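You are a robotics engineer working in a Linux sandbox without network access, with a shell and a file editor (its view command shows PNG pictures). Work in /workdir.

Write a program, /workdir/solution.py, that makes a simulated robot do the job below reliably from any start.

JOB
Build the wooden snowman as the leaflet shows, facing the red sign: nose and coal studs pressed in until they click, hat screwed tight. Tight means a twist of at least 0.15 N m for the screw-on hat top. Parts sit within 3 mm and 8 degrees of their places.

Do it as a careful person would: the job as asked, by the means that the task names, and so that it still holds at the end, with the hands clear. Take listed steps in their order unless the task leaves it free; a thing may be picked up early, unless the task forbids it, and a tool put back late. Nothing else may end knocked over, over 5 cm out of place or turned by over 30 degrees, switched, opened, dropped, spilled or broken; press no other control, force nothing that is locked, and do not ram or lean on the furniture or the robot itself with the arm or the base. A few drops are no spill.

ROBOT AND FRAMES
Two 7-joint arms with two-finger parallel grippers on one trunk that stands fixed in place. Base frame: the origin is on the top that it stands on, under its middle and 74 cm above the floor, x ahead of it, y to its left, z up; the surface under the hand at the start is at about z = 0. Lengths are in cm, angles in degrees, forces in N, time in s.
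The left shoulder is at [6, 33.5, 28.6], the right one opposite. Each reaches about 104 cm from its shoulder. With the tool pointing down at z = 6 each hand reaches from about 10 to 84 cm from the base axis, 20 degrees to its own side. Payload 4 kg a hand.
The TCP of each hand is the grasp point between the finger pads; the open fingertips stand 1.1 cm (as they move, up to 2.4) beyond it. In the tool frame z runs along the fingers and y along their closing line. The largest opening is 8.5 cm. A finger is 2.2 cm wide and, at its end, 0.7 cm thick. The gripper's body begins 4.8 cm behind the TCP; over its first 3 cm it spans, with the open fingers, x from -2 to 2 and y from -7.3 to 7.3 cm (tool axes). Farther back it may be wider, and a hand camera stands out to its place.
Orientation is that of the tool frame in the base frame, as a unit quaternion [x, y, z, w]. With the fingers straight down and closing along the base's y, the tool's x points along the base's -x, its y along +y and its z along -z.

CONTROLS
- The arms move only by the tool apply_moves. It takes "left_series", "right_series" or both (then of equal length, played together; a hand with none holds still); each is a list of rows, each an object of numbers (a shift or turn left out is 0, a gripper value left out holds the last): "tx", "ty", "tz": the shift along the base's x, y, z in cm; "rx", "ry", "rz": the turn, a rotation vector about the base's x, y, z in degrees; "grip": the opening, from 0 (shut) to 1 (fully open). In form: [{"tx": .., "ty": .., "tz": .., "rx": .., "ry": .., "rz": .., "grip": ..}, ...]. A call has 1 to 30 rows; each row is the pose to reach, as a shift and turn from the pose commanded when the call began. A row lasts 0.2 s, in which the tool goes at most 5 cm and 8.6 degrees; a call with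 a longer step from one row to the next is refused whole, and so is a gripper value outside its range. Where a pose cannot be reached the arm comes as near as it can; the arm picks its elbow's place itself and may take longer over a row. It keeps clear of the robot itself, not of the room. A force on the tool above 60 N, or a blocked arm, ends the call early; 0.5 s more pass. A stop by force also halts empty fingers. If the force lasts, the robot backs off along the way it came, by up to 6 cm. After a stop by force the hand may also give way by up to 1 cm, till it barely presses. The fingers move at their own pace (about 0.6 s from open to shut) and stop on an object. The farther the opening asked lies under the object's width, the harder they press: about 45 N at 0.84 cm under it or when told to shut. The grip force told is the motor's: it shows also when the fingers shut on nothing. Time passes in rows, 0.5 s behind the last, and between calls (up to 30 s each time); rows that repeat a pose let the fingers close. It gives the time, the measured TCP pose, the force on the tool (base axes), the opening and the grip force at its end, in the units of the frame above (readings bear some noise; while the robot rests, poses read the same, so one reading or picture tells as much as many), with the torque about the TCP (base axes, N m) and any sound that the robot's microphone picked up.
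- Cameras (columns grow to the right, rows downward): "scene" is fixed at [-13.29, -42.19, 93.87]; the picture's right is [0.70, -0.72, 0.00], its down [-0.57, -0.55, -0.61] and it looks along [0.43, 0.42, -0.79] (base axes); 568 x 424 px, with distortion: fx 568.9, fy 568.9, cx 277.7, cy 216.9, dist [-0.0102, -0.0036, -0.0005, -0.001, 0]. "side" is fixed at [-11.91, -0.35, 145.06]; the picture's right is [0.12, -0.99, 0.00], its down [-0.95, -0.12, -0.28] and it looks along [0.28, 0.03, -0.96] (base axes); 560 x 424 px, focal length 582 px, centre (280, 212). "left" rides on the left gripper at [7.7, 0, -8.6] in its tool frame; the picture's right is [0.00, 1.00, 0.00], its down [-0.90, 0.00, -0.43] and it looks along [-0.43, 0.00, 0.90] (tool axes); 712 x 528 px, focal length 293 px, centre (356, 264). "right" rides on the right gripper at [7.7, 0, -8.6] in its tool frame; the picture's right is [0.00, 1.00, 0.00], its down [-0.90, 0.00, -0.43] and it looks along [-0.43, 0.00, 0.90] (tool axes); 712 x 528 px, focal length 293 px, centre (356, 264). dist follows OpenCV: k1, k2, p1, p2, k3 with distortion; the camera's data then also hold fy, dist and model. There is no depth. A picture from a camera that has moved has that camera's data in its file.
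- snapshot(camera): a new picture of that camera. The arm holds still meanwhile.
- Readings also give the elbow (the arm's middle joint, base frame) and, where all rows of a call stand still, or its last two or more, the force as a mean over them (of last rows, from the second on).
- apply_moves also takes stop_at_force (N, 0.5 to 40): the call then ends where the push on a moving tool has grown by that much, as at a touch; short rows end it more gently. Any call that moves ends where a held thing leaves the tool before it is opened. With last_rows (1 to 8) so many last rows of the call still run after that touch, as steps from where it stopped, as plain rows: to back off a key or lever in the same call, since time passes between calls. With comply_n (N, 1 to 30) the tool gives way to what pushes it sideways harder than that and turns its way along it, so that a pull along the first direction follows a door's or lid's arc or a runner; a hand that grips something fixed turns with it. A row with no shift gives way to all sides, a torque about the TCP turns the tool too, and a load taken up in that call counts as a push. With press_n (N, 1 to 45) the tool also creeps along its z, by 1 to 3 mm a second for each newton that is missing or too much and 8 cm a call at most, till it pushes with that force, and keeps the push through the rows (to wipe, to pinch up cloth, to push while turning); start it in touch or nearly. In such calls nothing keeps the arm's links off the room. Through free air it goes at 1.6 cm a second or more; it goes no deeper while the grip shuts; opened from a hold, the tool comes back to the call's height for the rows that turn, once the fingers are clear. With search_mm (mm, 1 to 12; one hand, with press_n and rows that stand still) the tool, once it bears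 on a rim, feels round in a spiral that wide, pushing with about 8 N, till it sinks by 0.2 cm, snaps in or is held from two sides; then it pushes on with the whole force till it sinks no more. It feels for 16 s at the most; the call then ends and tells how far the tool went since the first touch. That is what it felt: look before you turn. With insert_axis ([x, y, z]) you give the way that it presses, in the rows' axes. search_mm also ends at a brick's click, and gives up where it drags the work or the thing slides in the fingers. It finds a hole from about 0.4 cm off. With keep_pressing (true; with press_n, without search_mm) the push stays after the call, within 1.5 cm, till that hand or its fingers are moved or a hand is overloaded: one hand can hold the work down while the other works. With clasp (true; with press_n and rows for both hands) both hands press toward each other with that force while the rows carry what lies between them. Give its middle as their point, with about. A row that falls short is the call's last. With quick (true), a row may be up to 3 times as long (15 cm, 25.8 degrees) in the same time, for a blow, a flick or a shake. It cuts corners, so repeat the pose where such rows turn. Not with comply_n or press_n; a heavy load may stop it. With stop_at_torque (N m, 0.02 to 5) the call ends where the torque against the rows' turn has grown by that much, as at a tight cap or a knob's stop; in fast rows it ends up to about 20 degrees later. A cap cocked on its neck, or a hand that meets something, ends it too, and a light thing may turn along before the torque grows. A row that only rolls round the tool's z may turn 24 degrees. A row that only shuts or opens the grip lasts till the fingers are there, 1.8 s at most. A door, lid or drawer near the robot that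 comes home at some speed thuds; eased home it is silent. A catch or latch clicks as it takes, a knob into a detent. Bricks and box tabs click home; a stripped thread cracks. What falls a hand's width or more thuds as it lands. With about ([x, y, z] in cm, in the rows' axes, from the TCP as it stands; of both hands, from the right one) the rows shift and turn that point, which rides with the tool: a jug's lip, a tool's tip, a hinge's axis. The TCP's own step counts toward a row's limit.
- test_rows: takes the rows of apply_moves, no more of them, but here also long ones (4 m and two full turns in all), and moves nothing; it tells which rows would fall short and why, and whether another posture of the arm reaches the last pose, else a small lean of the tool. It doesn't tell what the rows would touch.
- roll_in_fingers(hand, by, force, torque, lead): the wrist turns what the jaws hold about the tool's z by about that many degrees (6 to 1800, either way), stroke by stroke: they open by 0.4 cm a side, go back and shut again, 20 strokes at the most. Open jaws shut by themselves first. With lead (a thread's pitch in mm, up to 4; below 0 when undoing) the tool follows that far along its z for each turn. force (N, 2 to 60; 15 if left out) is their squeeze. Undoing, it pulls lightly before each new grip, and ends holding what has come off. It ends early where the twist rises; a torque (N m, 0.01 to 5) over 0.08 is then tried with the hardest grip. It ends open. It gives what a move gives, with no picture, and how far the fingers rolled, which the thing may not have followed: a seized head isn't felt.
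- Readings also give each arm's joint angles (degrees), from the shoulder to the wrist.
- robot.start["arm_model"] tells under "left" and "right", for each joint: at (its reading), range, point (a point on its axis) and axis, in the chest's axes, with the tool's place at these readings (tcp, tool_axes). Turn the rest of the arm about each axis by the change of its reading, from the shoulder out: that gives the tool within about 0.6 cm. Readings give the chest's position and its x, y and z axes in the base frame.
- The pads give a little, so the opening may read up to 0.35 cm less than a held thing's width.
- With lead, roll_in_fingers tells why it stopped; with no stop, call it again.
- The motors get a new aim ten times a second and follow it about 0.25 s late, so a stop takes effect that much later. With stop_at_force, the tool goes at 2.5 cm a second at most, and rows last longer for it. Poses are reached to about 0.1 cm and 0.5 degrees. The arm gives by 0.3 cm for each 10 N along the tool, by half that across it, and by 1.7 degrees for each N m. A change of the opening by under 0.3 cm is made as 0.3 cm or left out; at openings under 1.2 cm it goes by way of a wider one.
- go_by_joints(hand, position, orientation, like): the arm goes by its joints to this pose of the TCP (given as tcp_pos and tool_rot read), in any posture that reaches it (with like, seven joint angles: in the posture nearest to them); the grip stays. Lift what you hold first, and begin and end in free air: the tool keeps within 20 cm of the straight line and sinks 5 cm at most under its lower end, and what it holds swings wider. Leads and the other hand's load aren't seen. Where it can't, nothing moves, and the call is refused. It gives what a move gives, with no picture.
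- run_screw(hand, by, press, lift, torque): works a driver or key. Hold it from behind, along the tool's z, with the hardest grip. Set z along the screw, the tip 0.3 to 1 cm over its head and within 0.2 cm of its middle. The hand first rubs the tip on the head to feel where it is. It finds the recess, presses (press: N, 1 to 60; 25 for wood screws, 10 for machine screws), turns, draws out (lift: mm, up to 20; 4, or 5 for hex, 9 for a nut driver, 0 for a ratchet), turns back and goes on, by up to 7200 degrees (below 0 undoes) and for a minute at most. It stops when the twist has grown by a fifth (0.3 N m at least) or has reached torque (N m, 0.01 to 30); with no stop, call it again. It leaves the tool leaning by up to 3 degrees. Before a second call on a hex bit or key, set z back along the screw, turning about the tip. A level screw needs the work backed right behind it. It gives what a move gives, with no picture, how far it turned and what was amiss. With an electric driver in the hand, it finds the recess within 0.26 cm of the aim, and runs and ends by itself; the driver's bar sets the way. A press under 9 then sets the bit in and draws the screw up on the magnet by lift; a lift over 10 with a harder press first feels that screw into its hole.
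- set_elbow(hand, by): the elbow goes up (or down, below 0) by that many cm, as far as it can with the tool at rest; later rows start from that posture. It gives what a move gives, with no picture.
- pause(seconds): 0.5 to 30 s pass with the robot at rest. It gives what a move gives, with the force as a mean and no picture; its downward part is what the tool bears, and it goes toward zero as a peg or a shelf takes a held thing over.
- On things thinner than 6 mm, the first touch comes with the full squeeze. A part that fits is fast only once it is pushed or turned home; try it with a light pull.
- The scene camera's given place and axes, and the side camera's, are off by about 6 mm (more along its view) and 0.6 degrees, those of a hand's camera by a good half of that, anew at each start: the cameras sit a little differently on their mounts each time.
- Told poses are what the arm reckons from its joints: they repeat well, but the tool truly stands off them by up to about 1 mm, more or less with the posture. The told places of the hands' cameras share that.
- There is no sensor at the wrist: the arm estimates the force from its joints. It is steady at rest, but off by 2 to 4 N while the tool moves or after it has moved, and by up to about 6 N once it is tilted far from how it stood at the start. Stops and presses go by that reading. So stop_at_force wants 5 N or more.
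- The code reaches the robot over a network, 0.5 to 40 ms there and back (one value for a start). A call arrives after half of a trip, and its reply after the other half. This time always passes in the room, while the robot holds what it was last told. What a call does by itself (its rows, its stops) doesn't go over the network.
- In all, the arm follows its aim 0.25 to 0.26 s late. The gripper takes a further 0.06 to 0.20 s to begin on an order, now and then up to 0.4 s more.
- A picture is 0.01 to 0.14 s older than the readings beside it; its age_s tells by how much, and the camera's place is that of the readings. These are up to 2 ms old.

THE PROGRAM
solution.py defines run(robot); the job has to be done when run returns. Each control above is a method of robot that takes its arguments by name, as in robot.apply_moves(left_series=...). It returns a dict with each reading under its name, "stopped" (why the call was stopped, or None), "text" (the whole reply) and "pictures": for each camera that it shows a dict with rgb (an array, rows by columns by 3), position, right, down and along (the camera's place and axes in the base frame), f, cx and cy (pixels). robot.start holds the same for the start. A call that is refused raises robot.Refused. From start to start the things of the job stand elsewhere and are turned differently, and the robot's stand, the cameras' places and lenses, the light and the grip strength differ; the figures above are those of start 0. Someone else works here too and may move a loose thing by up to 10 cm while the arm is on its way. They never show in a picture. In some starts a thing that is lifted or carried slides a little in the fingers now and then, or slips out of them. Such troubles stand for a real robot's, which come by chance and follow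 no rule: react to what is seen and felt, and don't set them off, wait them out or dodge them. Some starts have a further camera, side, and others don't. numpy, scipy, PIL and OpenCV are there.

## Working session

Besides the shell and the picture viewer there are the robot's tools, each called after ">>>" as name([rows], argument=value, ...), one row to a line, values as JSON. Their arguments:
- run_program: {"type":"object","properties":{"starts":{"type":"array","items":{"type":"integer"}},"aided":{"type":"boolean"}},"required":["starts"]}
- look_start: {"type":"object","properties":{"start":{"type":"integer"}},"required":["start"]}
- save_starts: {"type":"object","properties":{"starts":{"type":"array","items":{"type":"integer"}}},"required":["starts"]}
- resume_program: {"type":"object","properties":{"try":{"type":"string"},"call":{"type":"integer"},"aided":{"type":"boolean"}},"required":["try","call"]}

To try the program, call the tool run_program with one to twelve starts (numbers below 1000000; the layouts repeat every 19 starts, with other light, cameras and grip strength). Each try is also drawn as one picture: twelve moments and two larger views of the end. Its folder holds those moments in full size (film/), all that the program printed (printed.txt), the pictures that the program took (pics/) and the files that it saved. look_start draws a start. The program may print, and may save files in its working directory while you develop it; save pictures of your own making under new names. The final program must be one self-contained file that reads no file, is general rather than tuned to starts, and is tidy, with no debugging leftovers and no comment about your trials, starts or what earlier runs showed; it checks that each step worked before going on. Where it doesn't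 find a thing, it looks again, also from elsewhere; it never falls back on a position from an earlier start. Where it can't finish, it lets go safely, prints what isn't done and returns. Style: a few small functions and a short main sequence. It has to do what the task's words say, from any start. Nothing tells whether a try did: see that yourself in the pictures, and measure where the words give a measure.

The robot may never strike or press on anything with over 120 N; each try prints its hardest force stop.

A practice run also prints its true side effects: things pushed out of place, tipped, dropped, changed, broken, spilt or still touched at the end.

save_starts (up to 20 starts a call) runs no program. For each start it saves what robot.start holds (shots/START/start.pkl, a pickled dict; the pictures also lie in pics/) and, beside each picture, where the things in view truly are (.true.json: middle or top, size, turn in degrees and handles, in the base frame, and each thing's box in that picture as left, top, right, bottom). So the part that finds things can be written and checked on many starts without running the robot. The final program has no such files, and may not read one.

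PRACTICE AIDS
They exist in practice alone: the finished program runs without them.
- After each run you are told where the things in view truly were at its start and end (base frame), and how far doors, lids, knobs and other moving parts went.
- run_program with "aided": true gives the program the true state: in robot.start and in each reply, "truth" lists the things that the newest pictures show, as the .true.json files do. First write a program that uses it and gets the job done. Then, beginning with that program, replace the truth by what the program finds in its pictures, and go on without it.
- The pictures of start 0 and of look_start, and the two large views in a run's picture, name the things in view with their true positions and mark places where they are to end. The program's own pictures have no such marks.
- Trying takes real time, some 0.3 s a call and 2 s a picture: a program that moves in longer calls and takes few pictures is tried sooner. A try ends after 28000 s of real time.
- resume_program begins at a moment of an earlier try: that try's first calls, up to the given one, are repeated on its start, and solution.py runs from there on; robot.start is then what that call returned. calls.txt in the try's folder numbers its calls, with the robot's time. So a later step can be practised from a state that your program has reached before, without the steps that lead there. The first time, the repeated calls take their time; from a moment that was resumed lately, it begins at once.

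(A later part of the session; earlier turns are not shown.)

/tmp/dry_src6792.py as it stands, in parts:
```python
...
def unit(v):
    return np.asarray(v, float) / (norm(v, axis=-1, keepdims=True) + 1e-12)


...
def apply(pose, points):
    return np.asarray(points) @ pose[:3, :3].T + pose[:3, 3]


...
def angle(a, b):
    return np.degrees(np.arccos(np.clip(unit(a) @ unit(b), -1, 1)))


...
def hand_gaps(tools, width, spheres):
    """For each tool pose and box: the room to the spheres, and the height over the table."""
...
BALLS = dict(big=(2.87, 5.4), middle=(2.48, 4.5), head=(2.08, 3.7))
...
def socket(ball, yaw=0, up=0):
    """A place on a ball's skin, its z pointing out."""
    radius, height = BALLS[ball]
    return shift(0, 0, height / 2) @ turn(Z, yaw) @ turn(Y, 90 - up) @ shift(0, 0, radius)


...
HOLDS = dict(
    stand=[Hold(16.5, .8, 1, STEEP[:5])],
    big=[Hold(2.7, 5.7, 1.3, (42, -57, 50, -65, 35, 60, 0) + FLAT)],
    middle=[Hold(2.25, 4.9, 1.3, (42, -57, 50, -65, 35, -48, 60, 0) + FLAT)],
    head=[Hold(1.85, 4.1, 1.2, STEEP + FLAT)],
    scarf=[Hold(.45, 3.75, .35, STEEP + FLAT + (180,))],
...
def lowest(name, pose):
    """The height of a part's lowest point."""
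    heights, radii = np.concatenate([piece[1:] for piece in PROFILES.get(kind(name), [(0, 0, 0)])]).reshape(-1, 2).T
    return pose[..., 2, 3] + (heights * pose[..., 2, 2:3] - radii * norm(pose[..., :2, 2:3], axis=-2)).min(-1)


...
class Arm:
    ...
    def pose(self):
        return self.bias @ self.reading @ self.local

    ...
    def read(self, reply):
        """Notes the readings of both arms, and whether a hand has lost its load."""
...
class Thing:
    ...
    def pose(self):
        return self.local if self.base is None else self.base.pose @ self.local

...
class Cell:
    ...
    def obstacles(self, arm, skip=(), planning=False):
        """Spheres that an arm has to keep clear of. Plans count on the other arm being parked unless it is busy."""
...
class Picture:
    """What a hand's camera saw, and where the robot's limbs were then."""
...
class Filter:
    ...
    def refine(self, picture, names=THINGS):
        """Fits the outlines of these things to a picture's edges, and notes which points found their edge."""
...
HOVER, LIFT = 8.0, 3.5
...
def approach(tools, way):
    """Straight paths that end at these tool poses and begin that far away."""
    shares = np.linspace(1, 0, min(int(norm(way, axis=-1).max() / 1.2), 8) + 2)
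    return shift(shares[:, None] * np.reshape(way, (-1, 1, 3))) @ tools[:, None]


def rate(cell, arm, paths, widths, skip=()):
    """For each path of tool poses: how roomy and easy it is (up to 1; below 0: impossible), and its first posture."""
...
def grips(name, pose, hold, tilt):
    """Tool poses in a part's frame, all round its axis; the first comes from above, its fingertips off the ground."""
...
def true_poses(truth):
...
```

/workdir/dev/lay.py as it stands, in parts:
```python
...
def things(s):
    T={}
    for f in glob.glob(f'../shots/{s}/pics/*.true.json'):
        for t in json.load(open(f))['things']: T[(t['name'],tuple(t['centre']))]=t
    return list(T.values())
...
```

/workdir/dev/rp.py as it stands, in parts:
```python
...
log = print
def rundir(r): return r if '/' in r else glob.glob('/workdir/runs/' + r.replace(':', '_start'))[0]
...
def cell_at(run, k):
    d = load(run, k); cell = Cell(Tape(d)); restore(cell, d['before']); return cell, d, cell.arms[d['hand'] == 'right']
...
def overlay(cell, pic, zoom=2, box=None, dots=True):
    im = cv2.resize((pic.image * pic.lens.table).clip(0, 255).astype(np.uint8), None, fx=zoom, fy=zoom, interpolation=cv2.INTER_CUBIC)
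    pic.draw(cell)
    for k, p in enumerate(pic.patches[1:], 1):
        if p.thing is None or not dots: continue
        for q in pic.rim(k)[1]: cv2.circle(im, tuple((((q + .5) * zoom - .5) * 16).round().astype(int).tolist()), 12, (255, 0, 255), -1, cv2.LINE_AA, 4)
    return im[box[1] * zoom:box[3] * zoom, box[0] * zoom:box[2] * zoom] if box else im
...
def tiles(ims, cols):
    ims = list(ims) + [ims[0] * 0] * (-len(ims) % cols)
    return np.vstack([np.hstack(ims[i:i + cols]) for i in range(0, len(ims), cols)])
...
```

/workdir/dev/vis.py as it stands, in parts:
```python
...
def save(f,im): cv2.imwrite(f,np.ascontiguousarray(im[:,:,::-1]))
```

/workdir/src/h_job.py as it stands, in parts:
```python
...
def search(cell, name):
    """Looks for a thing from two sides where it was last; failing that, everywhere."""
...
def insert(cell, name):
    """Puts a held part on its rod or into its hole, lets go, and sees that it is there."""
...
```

```bash
cd /workdir; grep -v '^\[[0-9]*\] [0-9]*s' runs/022_start308/log.txt | sed -n 1,140p | cut -c1-200
```

```text
>> search stand
>> survey
   way to look there left -0.41 z [ 0.  0. -1.] x [-0.87 -0.5  -0.  ]
[7] look 1 left
   way to look there left -0.49 z [-0.18 -0.18 -0.97] x [-0.68 -0.68  0.26]
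[10] look 2 left
   way to look there left -0.47 z [-0.07 -0.25 -0.97] x [-0.25 -0.93  0.26]
[13] look 3 left
   way to look there right -0.5 z [ 0.43  0.25 -0.87] x [0.75 0.43 0.5 ]
[20] look 4 right
   way to look there right -0.47 z [-0.13  0.22 -0.97] x [-0.48  0.84  0.26]
[23] look 5 right
   way to look there right -0.49 z [ 0.    0.26 -0.97] x [0.   0.97 0.26]
[26] look 6 right
   locate stand 8.7
   locate board 13.6
   locate leaflet 13.3
   locate big 3.2
   locate middle 6.5
   locate head 6.2
   locate big 5.7
   locate head 6.1
   locate big 5.7
   locate brim 6.5 0.8 0.7 0.1
   locate scarf 6.0 4.1
   locate hat 2.7 1.8
   locate tree 4.7 2.5 1.9
   locate broom 4.1 -0.4
   locate twig1 3.4 -0.4
   locate twig2 3.3 -0.6
   locate nose 5.8 4.5 0.7
   locate stud1 3.3 2.9 1.2
   locate stud2 3.1 2.3 1.1
>> set_up stand
>> set_aside stand
   plan stand [22.94 12.88  0.  ] [28.   14.    0.05] ('left', 0.87, 'h', 16.5, 'tilt 0', 'cam', 'low') 0.3s
>> take stand
   way to the stand left 0.87 z [-0.  0. -1.] x [ 0.57 -0.82 -0.  ]
[36] look 7 left stand
     see stand * 1 0.97 0.00 248 0.95
     err stand[-0.04 -0.09 -0.  ]-0 stud1[-0.02 -0.03  0.06]4
>> put_down stand
   way to put the stand down left 0.99 z [-0. -0. -1.] x [ 0.77 -0.64 -0.  ]
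   way to look there left 0.95 z [ 0.  0. -1.] x [-0.97 -0.26 -0.  ]
[49] look 8 left stand
     see stand * 1 0.97 0.00 279 0.92
     err stand[-0.08 -0.1   0.02]0
>> fetch big
>> face big
   way to look there left -0.03 z [ 0.13  0.48 -0.87] x [0.22 0.84 0.5 ]
[54] look 9 left big
     see big * 1 0.89 0.01 89 1.00
     err big[-0.03 -0.1   0.  ]-2
   orient big 0.29 0.30 0.39
   marks [0.   0.29 0.  ]
   way to look there left 0.83 z [-0.35  0.61 -0.71] x [ 0.35 -0.61 -0.71]
[57] look 10 left big
     see big * 1 0.80 0.07 92 1.00
     err big[-0.03 -0.09  0.  ]178
   orient big 0.49 0.47 0.78
   marks [0.78 0.   0.  ]
   way to look there left 0.92 z [-0.22 -0.84 -0.5 ] x [-0.13 -0.48  0.87]
[66] look 11 left big
     see big * 1 0.84 0.08 90 0.99
     err big[-0.03 -0.08  0.01]83 stud1[-0.04  0.06  0.03]4
   orient big 0.72 0.74 0.67
   marks [0.   0.72 0.  ]
   way to look there left 0.89 z [-0.71  0.   -0.71] x [ 0.71 -0.   -0.71]
[71] look 12 left big
     see big * 1 0.89 0.07 92 1.00
     err big[-0.02 -0.09  0.  ]-15 stud1[-0.04  0.06  0.03]4
   orient big 0.91 0.92 0.75
   marks [0.   0.91 0.  ]
>> set_aside big
   plan big [16.    0.    0.05] [27.79 14.14  1.97] ('left', 0.93, 'h', 2.7, 'tilt 42', 'cam', 'low') 0.5s
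   plan big [13.62 26.31  0.  ] [16.    0.    0.05] ('left', 0.86, 'h', 2.7, 'tilt 42', 'cam', 'low') 0.3s
>> take big
   way to the big left 0.86 z [-0.66 -0.1  -0.74] x [ 0.73  0.12 -0.67]
[75] look 13 left big
     see big * 1 0.79 0.16 99 0.99
     err big[ 0.1  -0.17  0.  ]22 stud1[-0.04  0.08  0.03]4
>> put_down big
   way to put the big down left 0.82 z [-0.65  0.17 -0.74] x [ 0.71 -0.19 -0.67]
   way to look there left 0.41 z [ 0.  0. -1.] x [-0.97 -0.26 -0.  ]
[96] look 14 left big
     see big * 1 0.97 0.01 96 1.00
     err big[-0.01  0.09  0.  ]21
>> fetch big
>> face big
   way to look there left 0.58 z [ 0.  0. -1.] x [-1.  0. -0.]
[100] look 15 left big
     see big * 1 0.95 0.02 85 1.00
     err big[-0.01  0.08  0.  ]21
   orient big 0.35 0.40 0.46
   marks [0.   0.35 0.  ]
   way to look there left 0.78 z [-0.13  0.48 -0.87] x [ 0.22 -0.84 -0.5 ]
[103] look 16 left big
     see big * 1 0.89 0.06 91 0.98
     err big[-0.02  0.1   0.  ]-159
   orient big 0.76 0.82 0.88
   marks [0.   0.76 0.  ]
   way to look there left 0.74 z [-0.25 -0.43 -0.87] x [ 0.43  0.75 -0.5 ]
[106] look 17 left big
     see big * 1 0.94 0.04 91 1.00
     err big[-0.01  0.09  0.  ]-159
   orient big 1.17 1.19 1.08
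   marks [0.   1.17 0.  ]
   way to look there left 0.97 z [-0.71  0.   -0.71] x [ 0.71 -0.   -0.71]
[109] look 18 left big
     see big * 1 0.86 0.11 92 1.00
     err big[0.  0.1 0. ]-159
   orient big 1.37 1.36 0.92
   marks [0.   1.37 0.  ]
>> set_aside big
   plan big [16.    0.    0.05] [27.79 14.13  1.97] ('left', 0.92, 'h', 2.7, 'tilt 42', 'cam', 'low') 0.5s
   plan big [15.91  0.21  0.  ] [16.    0.    0.05] ('left', 0.89, 'h', 2.7, 'tilt 42', 'cam', 'low') 0.4s
>> take big
   way to the big left 0.89 z [-0.62 -0.25 -0.74] x [ 0.69  0.28 -0.67]
[113] look 19 left big
     see big * 1 0.79 0.18 99 0.95
     err big[0.06 0.19 0.  ]58
>> put_down big
   way to put the big down left 0.87 z [-0.65  0.17 -0.74] x [ 0.72 -0.19 -0.67]
   way to look there left 0.43 z [ 0.  0. -1.] x [-1.  0. -0.]
[126] look 20 left big
     see big * 1 0.97 0.01 97 1.00
     err big[-0.03  0.06  0.  ]58
>> fetch big
>> face big
   way to look there left 0.69 z [ 0.25 -0.07 -0.97] x [-0.93  0.25 -0.26]
[129] look 21 left big
     see big * 1 0.96 0.02 90 1.00
     err big[-0.03  0.07  0.  ]58
   orient big 0.34 0.40 0.44
   marks [0.   0.34 0.  ]
   way to look there left 0.82 z [-0.13  0.48 -0.87] x [ 0.22 -0.84 -0.5 ]
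[132] look 22 left big
     see big * 1 0.88 0.06 91 0.99
     err big[-0.03  0.08  0.  ]-122
   orient big 0.74 0.78 0.86
```

```bash
cd /workdir; free -m; cat /sys/fs/cgroup/memory.max /sys/fs/cgroup/memory.peak /sys/fs/cgroup/memory.events 2>/dev/null; dmesg 2>/dev/null | tail; cat dev/rp.py dev/one.py
```

```text
               total        used        free      shared  buff/cache   available
Mem:            3984         363        3379          13         472        3621
Swap:              0           0           0
"""Replay of logged looks with the current source."""
import sys, glob, pickle, time, os, numpy as np
sys.path.insert(0, '/workdir/dev')
from PIL import Image
import vis
src = ''.join(open(f).read() + '\n' for f in sorted(glob.glob('/workdir/src/[a-z]_*.py'))) + open('/workdir/dev/log.py').read().split('_look = Eyes.look')[0]
SRC = f'/tmp/rp_src{os.getpid()}.py'; open(SRC, 'w').write(src); exec(compile(src, SRC, 'exec'))
log = print
def rundir(r): return r if '/' in r else glob.glob('/workdir/runs/' + r.replace(':', '_start'))[0]
def load(run, k):
    d = pickle.load(open(rundir(run) + '/look_%03d.pkl' % k, 'rb'))
    f = sorted((x for x in glob.glob(rundir(run) + '/pics/*.png') if not os.path.basename(x).startswith('000')), key=lambda x: int(os.path.basename(x).split('_')[0]))[k - 1:]
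    p = d['reply']['pictures'][d['hand']]; assert d['hand'] in f[0]
    d['file'] = f[0]; p['rgb'] = np.array(Image.open(f[0]).convert('RGB')); return d
class Tape:
    class Refused(Exception): pass
    def __init__(s, d): s.start = s.r = d['reply']; s.n = 0
    def snapshot(s, camera): return s.r
def cell_at(run, k):
    d = load(run, k); cell = Cell(Tape(d)); restore(cell, d['before']); return cell, d, cell.arms[d['hand'] == 'right']
def feed(cell, d):
    cell.robot.r = d['reply']
    for a in cell.arms: a.note(d['reply'])
    return cell.arms[d['hand'] == 'right']
def overlay(cell, pic, zoom=2, box=None, dots=True):
    im = cv2.resize((pic.image * pic.lens.table).clip(0, 255).astype(np.uint8), None, fx=zoom, fy=zoom, interpolation=cv2.INTER_CUBIC)
    pic.draw(cell)
    for k, p in enumerate(pic.patches[1:], 1):
        if p.thing is None or not dots: continue
        for q in pic.rim(k)[1]: cv2.circle(im, tuple((((q + .5) * zoom - .5) * 16).round().astype(int).tolist()), 12, (255, 0, 255), -1, cv2.LINE_AA, 4)
    return im[box[1] * zoom:box[3] * zoom, box[0] * zoom:box[2] * zoom] if box else im
def around(pic, point, half):
    u, v = np.clip(pic.project(np.array(point))[0], half, [712 - half, 528 - half]).astype(int); return u - half, v - half, u + half, v + half
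def tiles(ims, cols):
    ims = list(ims) + [ims[0] * 0] * (-len(ims) % cols)
    return np.vstack([np.hstack(ims[i:i + cols]) for i in range(0, len(ims), cols)])
if __name__ == '__main__':
    # rp.py run out thing half zoom cols looks...
    run, out, name, half, zoom, cols = sys.argv[1:7]; ims = []
    for k in map(int, sys.argv[7:]):
        cell, d, arm = cell_at(run, k); at = apply(cell.things[name].pose, MIDDLE.get(kind(name), 0) * Z) if name in cell.things else cell.seat(name)[:3, 3]
        pic = Picture(cell, arm, cell.eyes.lenses[arm]); cell.eyes.refine(pic)
        im = overlay(cell, pic, int(zoom), around(pic, at, int(half)) if int(half) else None).copy(); cv2.putText(im, str(k), (4, 18), 0, .6, (255, 255, 0), 2); ims.append(im)
    vis.save(out, tiles(ims, int(cols)))
from rp import *
run=sys.argv[1]; name=sys.argv[2]; ims=[]
for k in map(int,sys.argv[3:]):
    cell,d,arm=cell_at(run,k); print('look',k,d['hand'],d['expected'][:2]); at=apply(cell.things[name].pose, MIDDLE.get(kind(name),0)*Z)
    e0=errors(cell,d['reply']['truth'])
    try: cell.eyes.look(arm,*d['expected'])
    except Trouble as e: print('  !!',e)
    e1=errors(cell,d['reply']['truth'])
    for n in dict.fromkeys((name,'stand')):
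        if n in e0 and n in e1: print('    ',n,e0[n][0],'%.0f'%e0[n][1],'->',e1[n][0],'%.0f'%e1[n][1],'fit %.2f'%cell.eyes.fit(n))
    pic=cell.eyes.pictures[-1]; H=int(os.environ.get('H',90)); im=overlay(cell,pic,180//H,around(pic,at,H)).copy(); cv2.putText(im,str(k),(4,18),0,.6,(255,255,0),2); ims.append(im)
vis.save('/tmp/a.png',tiles(ims,4))
```

```bash
cd /workdir; export OMP_NUM_THREADS=1; python dev/rp.py 022:308 /tmp/a.png big 60 3 4 9 10 11 12 15 16 17 18; python - <<'E'
import sys; sys.path.insert(0,'/workdir/dev')
from rp import *
for k in (9,10,11,12,15,16,17,18):
    cell,d,arm=cell_at('022:308',k)
    T=[T for n,T,t in true_poses(d['reply']['truth']) if n=='big'][0]
    eye=np.array(d['reply']['pictures'][d['hand']]['position'])
    print(k, 'front', T[:3,0], 'eye dir', unit(eye-apply(T,2.7*Z)), 'cos', unit(eye-apply(T,2.7*Z+2.87*X))@T[:3,0])
E
```

```text
9 front [-1.   -0.03  0.  ] eye dir [-0.08 -0.31  0.95] cos -0.03959319804635194
10 front [-1.   -0.03  0.  ] eye dir [ 0.41 -0.71  0.57] cos -0.48766796892063163
11 front [-1.   -0.03  0.  ] eye dir [0.19 0.71 0.68] cos -0.33638370791435784
12 front [-1.   -0.03  0.  ] eye dir [ 0.82 -0.    0.57] cos -0.8574744141800675
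15 front [-0.93  0.36  0.  ] eye dir [-0.52  0.    0.85] cos 0.3748024497613437
16 front [-0.93  0.36  0.  ] eye dir [ 0.16 -0.62  0.76] cos -0.4837233497679175
17 front [-0.93  0.36  0.  ] eye dir [0.32 0.57 0.76] cos -0.2232325172279181
18 front [-0.93  0.36  0.  ] eye dir [0.82 0.01 0.57] cos -0.8122694858425764
```

View /tmp/a.png

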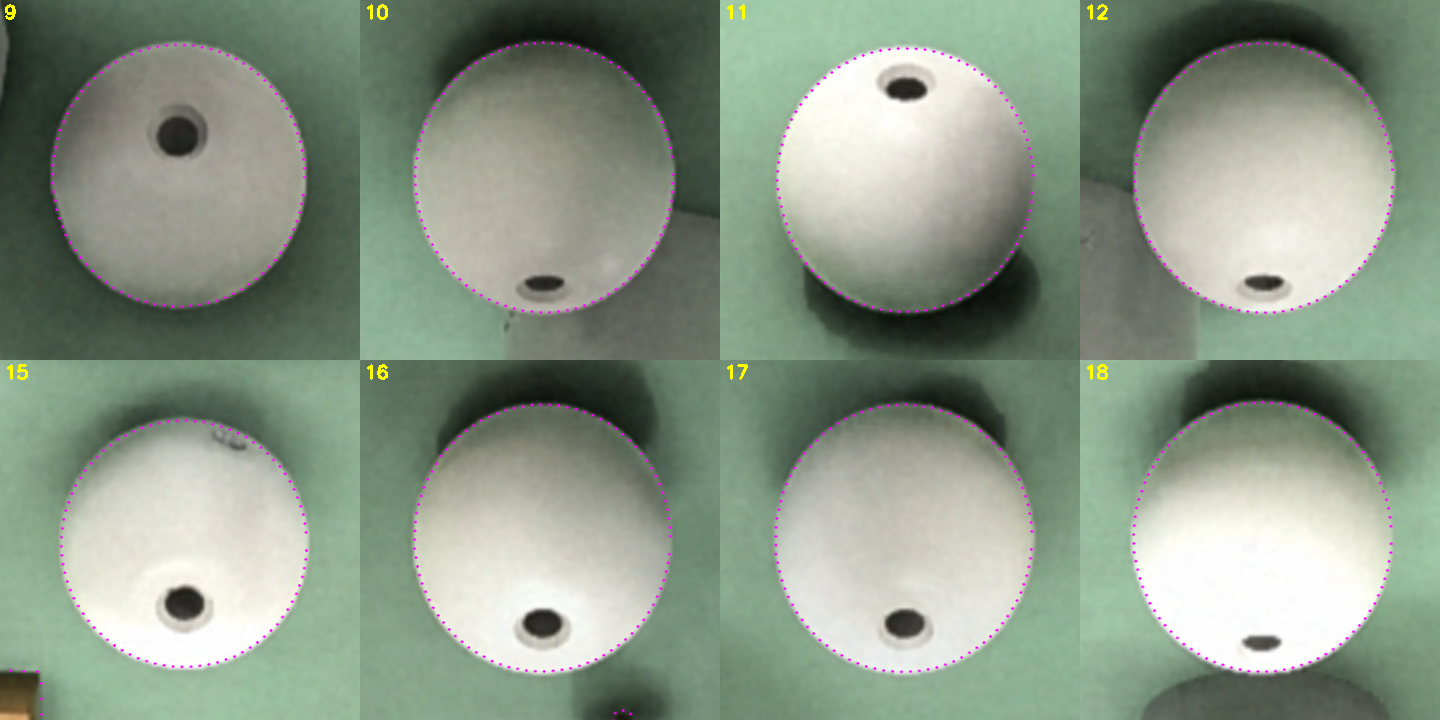

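```bash
cd /workdir; F() { grep -v '^\[[0-9]*\] [0-9]*s' runs/022_start$1/log.txt | cut -c1-180; }; echo 306; F 306 | grep -A2000 '>> fetch middle' | grep -B2000 '>> insert middle' | grep 'orient\|marks\|plan\|>> face' | head -50; echo 303;  F 303 | grep -A2000 '>> fetch head' | grep -B2000 '>> insert head' | grep 'orient\|marks\|plan\|>> face' | head -40
```

```text
306
>> face middle
   orient middle 0.77 0.41 0.79
   marks [0.   0.38 0.   0.   0.39]
   orient middle 1.53 0.79 1.21
   marks [-0.03  0.77  0.    0.    0.79]
   orient middle 2.22 1.04 0.96
   marks [-0.    1.03  0.    0.47  0.72]
   orient middle 2.90 1.40 1.47
   marks [-0.07  1.4   0.    0.69  0.88]
   plan middle [31.   33.    0.05] [31.92  7.    7.37] ('left', 1.0, 'h', 2.25, 'tilt 42', 'cam', 'low') 0.6s
   plan middle [34.26 34.98  0.  ] [31.   33.    0.05] ('left', 1.0, 'h', 2.25, 'tilt 42', 'cam', 'low') 0.4s
>> face middle
   orient middle 0.44 0.36 0.42
   marks [0.   0.34 0.   0.08 0.01]
   orient middle 1.31 0.77 1.13
   marks [0.   0.77 0.   0.48 0.07]
   orient middle 1.97 0.93 1.01
   marks [0.   0.94 0.   0.55 0.48]
   orient middle 2.30 1.33 1.38
   marks [0.   1.33 0.   0.45 0.52]
   plan middle [28.   33.    0.05] [31.91  7.05  7.37] ('left', 1.04, 'h', 2.25, 'tilt 42', 'cam', 'low') 0.5s
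   plan middle [30.84 33.13  0.  ] [28.   33.    0.05] ('left', 1.03, 'h', 2.25, 'tilt 42', 'cam', 'low') 0.4s
>> face middle
   orient middle 0.70 0.22 0.89
   marks [0.   0.21 0.   0.48 0.  ]
   orient middle 1.35 0.41 0.75
   marks [0.   0.41 0.   0.46 0.48]
   orient middle 2.27 0.82 1.16
   marks [0.   0.83 0.   0.96 0.48]
   orient middle 2.70 1.21 1.29
   marks [-0.08  1.21  0.    0.48  1.08]
   plan middle [31.   30.    0.05] [31.9   7.09  7.37] ('left', 1.03, 'h', 2.25, 'tilt 42', 'cam', 'low') 0.6s
   plan middle [27.96 33.17  0.  ] [31.   30.    0.05] ('left', 1.07, 'h', 2.25, 'tilt 42', 'cam', 'low') 0.5s
>> face middle
   orient middle 0.41 0.41 0.45
   marks [ 0.    0.36  0.   -0.    0.05]
   orient middle 1.31 0.82 1.19
   marks [ 0.    0.78  0.   -0.    0.54]
   orient middle 2.15 1.16 1.19
   marks [0.   1.13 0.   0.48 0.54]
   orient middle 2.68 1.53 1.52
   marks [-0.03  1.54  0.    0.5   0.67]
   plan middle [28.   30.    0.05] [31.9   7.1   7.37] ('left', 1.06, 'h', 2.25, 'tilt 42', 'cam', 'low') 0.8s
   plan middle [31.01 29.96  0.  ] [28.   30.    0.05] ('left', 1.07, 'h', 2.25, 'tilt 42', 'cam', 'low') 0.5s
>> face middle
   orient middle 0.66 0.38 0.54
   marks [0.   0.38 0.   0.25 0.03]
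   orient middle 1.57 0.78 1.35
   marks [0.   0.76 0.   0.04 0.77]
   orient middle 2.39 1.13 1.28
303
>> face head
   orient head 0.86 0.41 0.26
   marks [-0.05  0.42  0.    0.23  0.26]
   orient head 1.37 0.84 0.36
   marks [-0.05  0.83  0.    0.31  0.27]
   orient head 1.76 1.25 0.35
   marks [-0.05  1.26  0.    0.29  0.26]
   orient head 2.12 1.64 0.36
   marks [-0.05  1.64  0.    0.26  0.26]
   plan head [31.   33.    0.05] [31.95 13.19 12.77] ('left', 0.89, 'h', 1.85, 'tilt 20', 'cam', 'high') 1.3s
   plan head [37.62 24.23  0.  ] [31.   33.    0.05] ('left', 0.87, 'h', 1.85, 'tilt 20', 'cam', 'high') 1.5s
>> face head
   orient head 0.68 0.40 0.22
   marks [0.   0.4  0.   0.07 0.22]
   orient head 1.17 0.82 0.26
   marks [0.   0.82 0.   0.14 0.22]
   orient head 1.41 0.96 0.04
   marks [0.   0.98 0.   0.15 0.28]
   orient head 1.76 1.37 0.07
   marks [0.   1.37 0.   0.12 0.26]
   plan head [31.   33.    0.05] [31.94 13.21 12.77] ('left', 0.94, 'h', 1.85, 'tilt 20', 'cam', 'high') 0.8s
   plan head [30.92 32.89  0.  ] [31.   33.    0.05] ('left', 0.92, 'h', 1.85, 'tilt 20', 'cam', 'high') 0.8s
>> face head
   orient head 0.70 0.39 0.19
   marks [0.   0.39 0.   0.2  0.11]
   orient head 1.17 0.81 0.28
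   marks [0.   0.81 0.   0.26 0.1 ]
   orient head 1.70 1.21 0.00
   marks [0.   1.21 0.   0.25 0.24]
   orient head 2.04 1.62 0.02
   marks [0.   1.62 0.   0.21 0.21]
   plan head [31.   33.    0.05] [31.94 13.23 12.77] ('left', 0.97, 'h', 1.85, 'tilt 20', 'cam', 'high') 0.8s
   plan head [30.98 32.98  0.  ] [31.   33.    0.05] ('left', 0.93, 'h', 1.85, 'tilt 20', 'cam', 'high') 0.8s
>> face head
   orient head 0.65 0.38 0.17
   marks [0.   0.38 0.   0.16 0.11]
   orient head 1.15 0.80 0.28
   marks [0.   0.8  0.   0.24 0.1 ]
   orient head 1.52 1.18 0.15
   marks [0.   1.18 0.   0.25 0.09]
```

```bash
cd /workdir; F() { grep -v '^\[[0-9]*\] [0-9]*s' runs/022_start$1/log.txt | cut -c1-200; }; F 306 | grep -A2000 '>> fetch stud2' | grep -B2000 '>> insert stud2' | grep -v 'way to look' | head -150
```

```text
>> fetch stud2
   plan stud2 [ 17.07 -18.99   0.63] [30.37  6.51  9.47] None 0.1s
>> set_aside stud2
   plan stud2 [ 20.74 -16.08   0.75] [30.37  6.51  9.47] None 0.2s
   plan stud2 [ 16.21 -20.29   0.75] [30.37  6.51  9.47] None 0.1s
   plan stud2 [ 22.73 -21.38   0.75] [30.37  6.51  9.47] None 0.1s
   plan stud2 [ 20.94 -22.23   0.75] [30.37  6.51  9.47] None 0.1s
   plan stud2 [ 25.25 -20.29   1.1 ] [30.37  6.51  9.47] ('right', 0.7, 'h', 2.3, 'tilt 90', 'cam', 'high') 0.2s
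   plan stud2 [ 17.07 -18.99   0.63] [ 25.25 -20.29   1.1 ] ('left', 0.56, 'h', 2.3, 'tilt 88', 'cam', 'high') 0.2s
>> take stud2
   way to the stud left 0.56 z [ 0. -0. -1.] x [ 0.86 -0.51  0.  ]
[721] look 128 left stud2
     see stud2 * 1 0.72 0.16 32 1.00
     err stud2[ 0.05  0.28 -0.08]-1
>> put_down stud2
   way to put the stud down left 0.77 z [-0.13 -0.05 -0.99] x [-0.11  0.99 -0.03]
[738] look 129 left stud2
     see stud2 * 1 0.69 0.18 31 0.90
     err stud2[ 0.05  0.11 -0.02]1
>> fetch stud2
   plan stud2 [ 25.56 -20.39   0.7 ] [30.33  6.5   9.47] None 0.2s
>> set_aside stud2
   plan stud2 [ 24.52 -23.25   0.75] [30.33  6.5   9.47] None 0.2s
   plan stud2 [ 19.02 -15.7    0.75] [30.33  6.5   9.47] None 0.2s
   plan stud2 [ 24.18 -14.26   0.75] [30.33  6.5   9.47] None 0.2s
   plan stud2 [ 23.94 -22.24   0.75] [30.33  6.5   9.47] None 0.2s
   plan stud2 [ 22.11 -29.3    1.1 ] [30.33  6.5   9.47] None 0.2s
   plan stud2 [ 17.89 -17.01   1.1 ] [30.33  6.5   9.47] None 0.2s
   plan stud2 [ 26.92 -28.73   1.6 ] [30.33  6.5   9.47] None 0.2s
   plan stud2 [ 21.18 -27.75   1.6 ] [30.33  6.5   9.47] None 0.1s
   plan stud2 [ 25.56 -20.39   0.7 ] [ 24.52 -23.25   0.75] ('left', 0.78, 'h', 2.3, 'tilt 91', 'cam', 'high') 0.1s
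>> take stud2
   way to the stud left 0.78 z [ 0. -0. -1.] x [-0.11  0.99 -0.  ]
[744] look 130 left stud2
     see stud2 * 1 0.77 0.15 30 0.97
     err stud2[ 0.06  0.06 -0.04]1
>> put_down stud2
   way to put the stud down left 0.71 z [ 0.01  0.02 -1.  ] x [0.21 0.98 0.02]
[761] look 131 left stud2
     see stud2 * 1 0.71 0.18 31 0.97
     err stud2[ 0.03  0.11 -0.05]2
>> fetch stud2
   plan stud2 [ 24.52 -23.16   0.69] [30.33  6.52  9.47] None 0.0s
>> set_aside stud2
   plan stud2 [ 21.57 -26.26   0.75] [30.33  6.52  9.47] None 0.1s
   plan stud2 [ 24.38 -12.79   0.75] [30.33  6.52  9.47] ('right', 0.49, 'h', 2.3, 'tilt 90', 'cam', 'low') 0.2s
   plan stud2 [ 24.52 -23.16   0.69] [ 24.38 -12.79   0.75] None 0.1s
   plan stud2 [ 20.32 -22.88   0.75] [30.33  6.52  9.47] None 0.1s
   plan stud2 [ 21.3  -17.92   0.75] [30.33  6.52  9.47] None 0.1s
   plan stud2 [ 24.29 -29.84   1.1 ] [30.33  6.52  9.47] None 0.1s
   plan stud2 [ 17.71 -19.47   1.1 ] [30.33  6.52  9.47] None 0.1s
   plan stud2 [ 17.54 -22.22   1.6 ] [30.33  6.52  9.47] None 0.1s
   plan stud2 [ 23.51 -34.75   1.6 ] [30.33  6.52  9.47] None 0.1s
   plan stud2 [ 24.52 -23.16   0.69] [ 21.57 -26.26   0.75] None 0.1s
   plan stud2 [ 24.52 -23.16   0.69] [ 24.38 -12.79   0.75] None 0.1s
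   plan stud2 [ 24.52 -23.16   0.69] [ 20.32 -22.88   0.75] None 0.1s
   plan stud2 [ 24.52 -23.16   0.69] [ 21.3  -17.92   0.75] None 0.1s
   plan stud2 [ 24.52 -23.16   0.69] [ 24.29 -29.84   1.1 ] None 0.1s
   plan stud2 [ 24.52 -23.16   0.69] [ 17.71 -19.47   1.1 ] None 0.1s
   plan stud2 [ 24.52 -23.16   0.69] [ 17.54 -22.22   1.6 ] None 0.1s
   plan stud2 [ 24.52 -23.16   0.69] [ 23.51 -34.75   1.6 ] None 0.1s
>> nudge stud2
   way to get at the stud left 1.62 z [-0.26  0.   -0.97] x [-0.97  0.    0.26]
[765] look 132 left stud2
     see stud2 * 1 0.77 0.13 41 0.88
     err stud2[ 0.01  0.19 -0.1 ]2
!! set_aside the stud could not be gripped as it lay
>> search stud2
[777] look 133 right
     see nose  1 0.19 0.68 5 0.00
[780] look 134 right
   locate stud2 4.8 4.0 1.2
>> fetch stud2
   plan stud2 [ 24.33 -17.5    0.74] [30.29  6.63  9.47] None 0.0s
>> set_aside stud2
   plan stud2 [ 27.1  -14.06   0.75] [30.29  6.63  9.47] ('right', 0.54, 'h', 2.3, 'tilt 90', 'cam', 'high') 0.2s
   plan stud2 [ 24.33 -17.5    0.74] [ 27.1  -14.06   0.75] None 0.1s
   plan stud2 [ 19.85 -11.17   0.75] [30.29  6.63  9.47] ('right', 0.65, 'h', 2.3, 'tilt 90', 'cam', 'high') 0.2s
   plan stud2 [ 24.33 -17.5    0.74] [ 19.85 -11.17   0.75] None 0.1s
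   plan stud2 [ 16.73 -17.62   0.75] [30.29  6.63  9.47] None 0.1s
   plan stud2 [ 17.31 -16.56   0.75] [30.29  6.63  9.47] None 0.1s
   plan stud2 [ 16.31 -15.72   1.1 ] [30.29  6.63  9.47] None 0.1s
   plan stud2 [ 27.13 -20.13   1.1 ] [30.29  6.63  9.47] None 0.1s
   plan stud2 [ 19.98 -28.11   1.6 ] [30.29  6.63  9.47] None 0.1s
   plan stud2 [ 17.31 -19.11   1.6 ] [30.29  6.63  9.47] None 0.1s
   plan stud2 [ 24.33 -17.5    0.74] [ 27.1  -14.06   0.75] None 0.1s
   plan stud2 [ 24.33 -17.5    0.74] [ 19.85 -11.17   0.75] None 0.1s
   plan stud2 [ 24.33 -17.5    0.74] [ 16.73 -17.62   0.75] None 0.1s
   plan stud2 [ 24.33 -17.5    0.74] [ 17.31 -16.56   0.75] None 0.1s
   plan stud2 [ 24.33 -17.5    0.74] [ 16.31 -15.72   1.1 ] None 0.1s
   plan stud2 [ 24.33 -17.5    0.74] [ 27.13 -20.13   1.1 ] None 0.1s
   plan stud2 [ 24.33 -17.5    0.74] [ 19.98 -28.11   1.6 ] None 0.1s
   plan stud2 [ 24.33 -17.5    0.74] [ 17.31 -19.11   1.6 ] None 0.1s
>> nudge stud2
   way to get at the stud right 1.75 z [-0.25  0.07 -0.97] x [-0.93  0.25  0.26]
[784] look 135 right stud2
     see stud2 * 1 0.74 0.16 41 0.90
     err stud2[ 0.04 -0.01 -0.05]2
!! set_aside the stud could not be gripped as it lay
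>> search stud2
[790] look 136 right
[795] look 137 right
   locate stud2 3.8 3.6 0.7
>> fetch stud2
   plan stud2 [ 23.53 -12.52   0.88] [30.28  6.52  9.47] None 0.0s
>> set_aside stud2
   plan stud2 [ 22.88 -14.1    0.75] [30.28  6.52  9.47] ('right', 0.64, 'h', 2.3, 'tilt 90', 'cam', 'low') 0.2s
   plan stud2 [ 23.53 -12.52   0.88] [ 22.88 -14.1    0.75] None 0.1s
   plan stud2 [ 18.23 -17.17   0.75] [30.28  6.52  9.47] None 0.1s
   plan stud2 [ 27.21 -21.64   0.75] [30.28  6.52  9.47] None 0.1s
   plan stud2 [ 20.44 -16.31   0.75] [30.28  6.52  9.47] None 0.1s
   plan stud2 [ 23.52 -25.27   1.1 ] [30.28  6.52  9.47] None 0.1s
   plan stud2 [ 20.73 -19.08   1.1 ] [30.28  6.52  9.47] None 0.1s
   plan stud2 [ 19.67 -26.2    1.6 ] [30.28  6.52  9.47] None 0.1s
   plan stud2 [ 14.15 -19.63   1.6 ] [30.28  6.52  9.47] None 0.1s
   plan stud2 [ 23.53 -12.52   0.88] [ 22.88 -14.1    0.75] None 0.1s
   plan stud2 [ 23.53 -12.52   0.88] [ 18.23 -17.17   0.75] None 0.1s
   plan stud2 [ 23.53 -12.52   0.88] [ 27.21 -21.64   0.75] None 0.1s
   plan stud2 [ 23.53 -12.52   0.88] [ 20.44 -16.31   0.75] None 0.1s
   plan stud2 [ 23.53 -12.52   0.88] [ 23.52 -25.27   1.1 ] None 0.1s
   plan stud2 [ 23.53 -12.52   0.88] [ 20.73 -19.08   1.1 ] None 0.1s
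   plan stud2 [ 23.53 -12.52   0.88] [ 19.67 -26.2    1.6 ] None 0.1s
   plan stud2 [ 23.53 -12.52   0.88] [ 14.15 -19.63   1.6 ] None 0.1s
>> nudge stud2
   way to get at the stud right 1.87 z [-0.43 -0.25 -0.87] x [-0.75 -0.43  0.5 ]
[798] look 138 right stud2
     see stud2 * 1 0.69 0.17 39 0.92
     err stud2[-0.02 -0.08  0.06]4
!! set_aside the stud could not be gripped as it lay
>> search stud2
>> survey
[804] look 139 right
[809] look 140 right
[816] look 141 right
[825] look 142 left
[828] look 143 left
[831] look 144 left
   locate stud2 1.9 1.7 0.6
>> search stud2
>> survey
[836] look 145 left
[839] look 146 left
[844] look 147 left
[853] look 148 right
[857] look 149 right
[860] look 150 right
   locate stud2 3.4 2.5 0.7
>> fetch stud2
   plan stud2 [ 19.44 -13.45   0.47] [30.29  6.57  9.47] ('right', 0.64, 'h', 2.3, 'tilt 84', 'cam', 'high') 0.3s
>> take stud2
```

```bash
cd /workdir; export OMP_NUM_THREADS=1; python - <<'E'
import sys; sys.path.insert(0,'/workdir/dev')
from rp import *
for run,k,name in (('022:306',132,'stud2'),('022:306',135,'stud2'),('022:306',138,'stud2')):
    cell,d,arm=cell_at(run,k); part=cell.things[name]; pose=part.pose
    print(k,'pose',pose[:3,3],'axis',pose[:3,2],'tilt %.1f'%angle(pose[:3,2],Z),'lowest %.2f'%lowest(name,pose), 'true', [(t['centre'],t['tilt']) for n,T,t in true_poses(d['reply']['truth']) if n=='stud'])
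    for a in cell.arms: a.way_out=None
    for hold in HOLDS['stud']:
      for tilt in hold.tilts:
        around=grips(name,pose,hold,tilt)
        if around is None: print(' ',hold.height,tilt,'none'); continue
        level = abs((pose @ around)[:, 2, 1]) < 0.15
        tools=pose@around[level]
        sph=cell.obstacles(arm,[name],True)
        room,height=hand_gaps(tools,hold.width,sph)
        paths = np.concatenate([approach(tools, -HOVER * tools[:, :3, 2]), approach(tools, 3.5*Z)[:, ::-1]], 1)
        print(' ',hold.height,tilt,level.sum(),'h',height.min(1),'room',room.min(1),[rate(cell,a,paths,(1.4,2.8),[name])[0].max().round(2) for a in cell.arms])
E
```

```text
132 pose [ 24.52 -23.16   0.69] axis [ 0.21  0.98 -0.04] tilt 92.3 lowest -0.08 true [([24.7, -22.3, 0.7], 90), ([29.4, 6.1, 4.5], 90)]
  2.3 -90 6 h [  0.05  -0.14 -37.93 -38.21 -37.93  -0.14] room [3. 3. 3. 3. 3. 3.] [np.float64(-1.0), np.float64(-1.0)]
  2.3 90 6 h [  0.05  -0.14 -37.93 -38.21 -37.93  -0.14] room [3. 3. 3. 3. 3. 3.] [np.float64(-1.0), np.float64(-1.0)]
  1.5 -60 6 h [  0.05  -0.14 -34.69 -34.94 -34.69  -0.14] room [3.   2.62 3.   3.   3.   3.  ] [np.float64(-1.0), np.float64(-1.0)]
  1.5 60 6 h [  0.05  -0.14 -34.69 -34.94 -34.69  -0.14] room [3.   2.62 3.   3.   3.   3.  ] [np.float64(-1.0), np.float64(-1.0)]
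  1.5 -35 6 h [ -1.26  -1.31 -25.77 -25.94 -25.77  -1.31] room [-5.01 -4.71  1.87  2.69  3.   -3.32] [np.float64(-1.0), np.float64(-1.0)]
  1.5 35 6 h [  0.05  -0.14 -25.77 -25.94 -25.77  -0.14] room [-5.01 -4.71  1.87  2.69  3.   -3.32] [np.float64(-1.0), np.float64(-1.0)]
  1.5 -120 6 h [  0.05  -0.14 -33.4  -33.65 -33.4   -0.14] room [ 3.    3.    3.    3.    3.   -0.13] [np.float64(-1.0), np.float64(-1.0)]
  1.5 120 6 h [  0.05  -0.14 -33.4  -33.65 -33.4   -0.14] room [ 3.    3.    3.    3.    3.   -0.13] [np.float64(-1.0), np.float64(-1.0)]
  1.5 -140 6 h [  0.05  -0.14 -25.94 -26.13 -25.94  -0.14] room [3. 3. 3. 3. 3. 3.] [np.float64(-1.0), np.float64(-1.0)]
  1.5 140 6 h [  0.05  -0.14 -25.94 -26.13 -25.94  -0.14] room [3. 3. 3. 3. 3. 3.] [np.float64(-1.0), np.float64(-1.0)]
135 pose [ 24.33 -17.5    0.74] axis [ 0.64  0.76 -0.05] tilt 93.1 lowest -0.06 true [([25.0, -16.6, 0.7], 90), ([29.4, 6.1, 4.5], 90)]
  2.3 -90 6 h [  0.07  -0.11 -37.83 -38.11 -37.83  -0.11] room [3. 3. 3. 3. 3. 3.] [np.float64(-1.0), np.float64(-1.0)]
  2.3 90 6 h [  0.07  -0.11 -37.83 -38.11 -37.83  -0.11] room [3. 3. 3. 3. 3. 3.] [np.float64(-1.0), np.float64(-1.0)]
  1.5 -60 6 h [  0.07  -0.11 -34.87 -35.11 -34.87  -0.11] room [2.71 2.05 2.78 3.   3.   3.  ] [np.float64(-1.0), np.float64(-1.0)]
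  1.5 60 6 h [  0.07  -0.11 -34.87 -35.11 -34.87  -0.11] room [2.71 2.05 2.78 3.   3.   3.  ] [np.float64(-1.0), np.float64(-1.0)]
  1.5 -35 6 h [ -1.43  -1.48 -26.09 -26.26 -26.09  -1.48] room [0.99 0.38 1.15 1.57 1.64 0.86] [np.float64(-1.0), np.float64(-1.0)]
  1.5 35 6 h [  0.07  -0.11 -26.09 -26.26 -26.09  -0.11] room [0.56 0.25 1.15 1.72 2.24 0.86] [np.float64(-1.0), np.float64(-1.0)]
  1.5 -120 6 h [  0.07  -0.11 -33.12 -33.37 -33.12  -0.11] room [ 0.57  2.3   3.    3.    3.   -0.18] [np.float64(-1.0), np.float64(-1.0)]
  1.5 120 6 h [  0.07  -0.11 -33.12 -33.37 -33.12  -0.11] room [ 0.57  2.3   3.    3.    3.   -0.18] [np.float64(-1.0), np.float64(-1.0)]
  1.5 -140 6 h [  0.07  -0.11 -25.55 -25.73 -25.55  -0.11] room [-6.74 -4.07  3.    3.    3.   -9.09] [np.float64(-1.0), np.float64(-1.0)]
  1.5 140 6 h [  0.07  -0.11 -25.55 -25.73 -25.55  -0.11] room [-6.74 -4.07  2.92  2.65  2.41 -9.09] [np.float64(-1.0), np.float64(-1.0)]
138 pose [ 23.53 -12.52   0.88] axis [ 0.43  0.89 -0.13] tilt 97.6 lowest -0.06 true [([24.0, -11.4, 0.7], 90), ([29.4, 6.1, 4.5], 90)]
  2.3 -90 6 h [  0.07  -0.11 -36.97 -37.25 -36.97  -0.11] room [3.   3.   3.   3.   3.   2.12] [np.float64(-1.0), np.float64(-1.0)]
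  2.3 90 6 h [  0.07  -0.11 -36.97 -37.25 -36.97  -0.11] room [3.   3.   3.   3.   3.   2.12] [np.float64(-1.0), np.float64(-1.0)]
  1.5 -60 6 h [  0.07  -0.11 -35.86 -36.11 -35.86  -0.11] room [0.13 0.81 3.   3.   3.   0.29] [np.float64(-1.0), np.float64(-1.0)]
  1.5 60 6 h [  0.07  -0.11 -35.86 -36.11 -35.86  -0.11] room [0.13 1.35 3.   3.   3.   0.29] [np.float64(-1.0), np.float64(-1.0)]
  1.5 -35 6 h [ -2.49  -2.54 -27.97 -28.14 -27.97  -2.54] room [-4.29 -3.07 -0.35 -0.31 -0.32 -4.38] [np.float64(-1.0), np.float64(-1.0)]
  1.5 35 6 h [  0.07  -0.11 -27.97 -28.14 -27.97  -0.11] room [-4.29 -3.07  2.57  3.    3.   -4.38] [np.float64(-1.0), np.float64(-1.0)]
  1.5 -120 6 h [  0.07  -0.11 -31.62 -31.87 -31.62  -0.11] room [3. 3. 3. 3. 3. 3.] [np.float64(-1.0), np.float64(-1.0)]
  1.5 120 6 h [  0.07  -0.11 -31.62 -31.87 -31.62  -0.11] room [3. 3. 3. 3. 3. 3.] [np.float64(-1.0), np.float64(-1.0)]
  1.5 -140 6 h [  0.07  -0.11 -23.42 -23.6  -23.42  -0.11] room [-2.17  0.13  3.    3.    3.   -4.1 ] [np.float64(-1.0), np.float64(-1.0)]
  1.5 140 6 h [  0.07  -0.11 -23.42 -23.6  -23.42  -0.11] room [-2.17  0.13  3.    3.    3.   -4.1 ] [np.float64(-1.0), np.float64(-1.0)]
```

```bash
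cd /workdir; export OMP_NUM_THREADS=1; F() { grep -v '^\[[0-9]*\] [0-9]*s' runs/022_start$1/log.txt | cut -c1-200; }; F 303 | grep -A9 '>> face head' | grep '\] look' | head -3; F 306 | grep -A9 '>> face middle' | grep '\] look' | head -3;
```

```text
[236] look 41 left head
[241] look 42 left head
[267] look 47 left head
[102] look 20 left middle
[105] look 21 left middle
[133] look 26 left middle
```

```bash
cd /workdir; export OMP_NUM_THREADS=1; python - <<'E'
import sys; sys.path.insert(0,'/workdir/dev')
from rp import *
ims=[];ims2=[]
for run,k,name in (('022:303',41,'head'),('022:303',47,'head'),('022:306',20,'middle'),('022:306',26,'middle'),('022:307',0,'middle'),('022:300',0,'head')):
    if not k:
        import re
        L=open(rundir(run)+'/log.txt').read(); k=int(re.search(r'look (\d+)',L[L.index('>> face '+name):]).group(1))
    cell,d,arm=cell_at(run,k)
    T=[T for n,T,t in true_poses(d['reply']['truth']) if n==name][0]
    pic = Picture(cell, arm, cell.eyes.lenses[arm]); cell.eyes.refine(pic)
    c=apply(T,BALLS[name][1]/2*Z); print(run,k,'cos %.2f'%(unit(pic.eye-apply(T@socket(name),0*Z))@T[:3,0]), 'dist %.1f'%norm(pic.eye-c))
    b=around(pic,c,40); ims.append(overlay(cell,pic,3,b,False))
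    ims2.append(cv2.resize(np.repeat((pic.like['hole'][b[1]:b[3],b[0]:b[2]]*255).astype(np.uint8)[...,None],3,2),None,fx=3,fy=3))
vis.save('/tmp/a.png',tiles(ims+ims2,6))
E
```

```text
022:303 41 cos 0.35 dist 21.1
022:303 47 cos 0.07 dist 21.1
022:306 20 cos 0.37 dist 21.3
022:306 26 cos 0.09 dist 21.4
022:307 25 cos -0.05 dist 21.5
022:300 58 cos 0.35 dist 21.0
```

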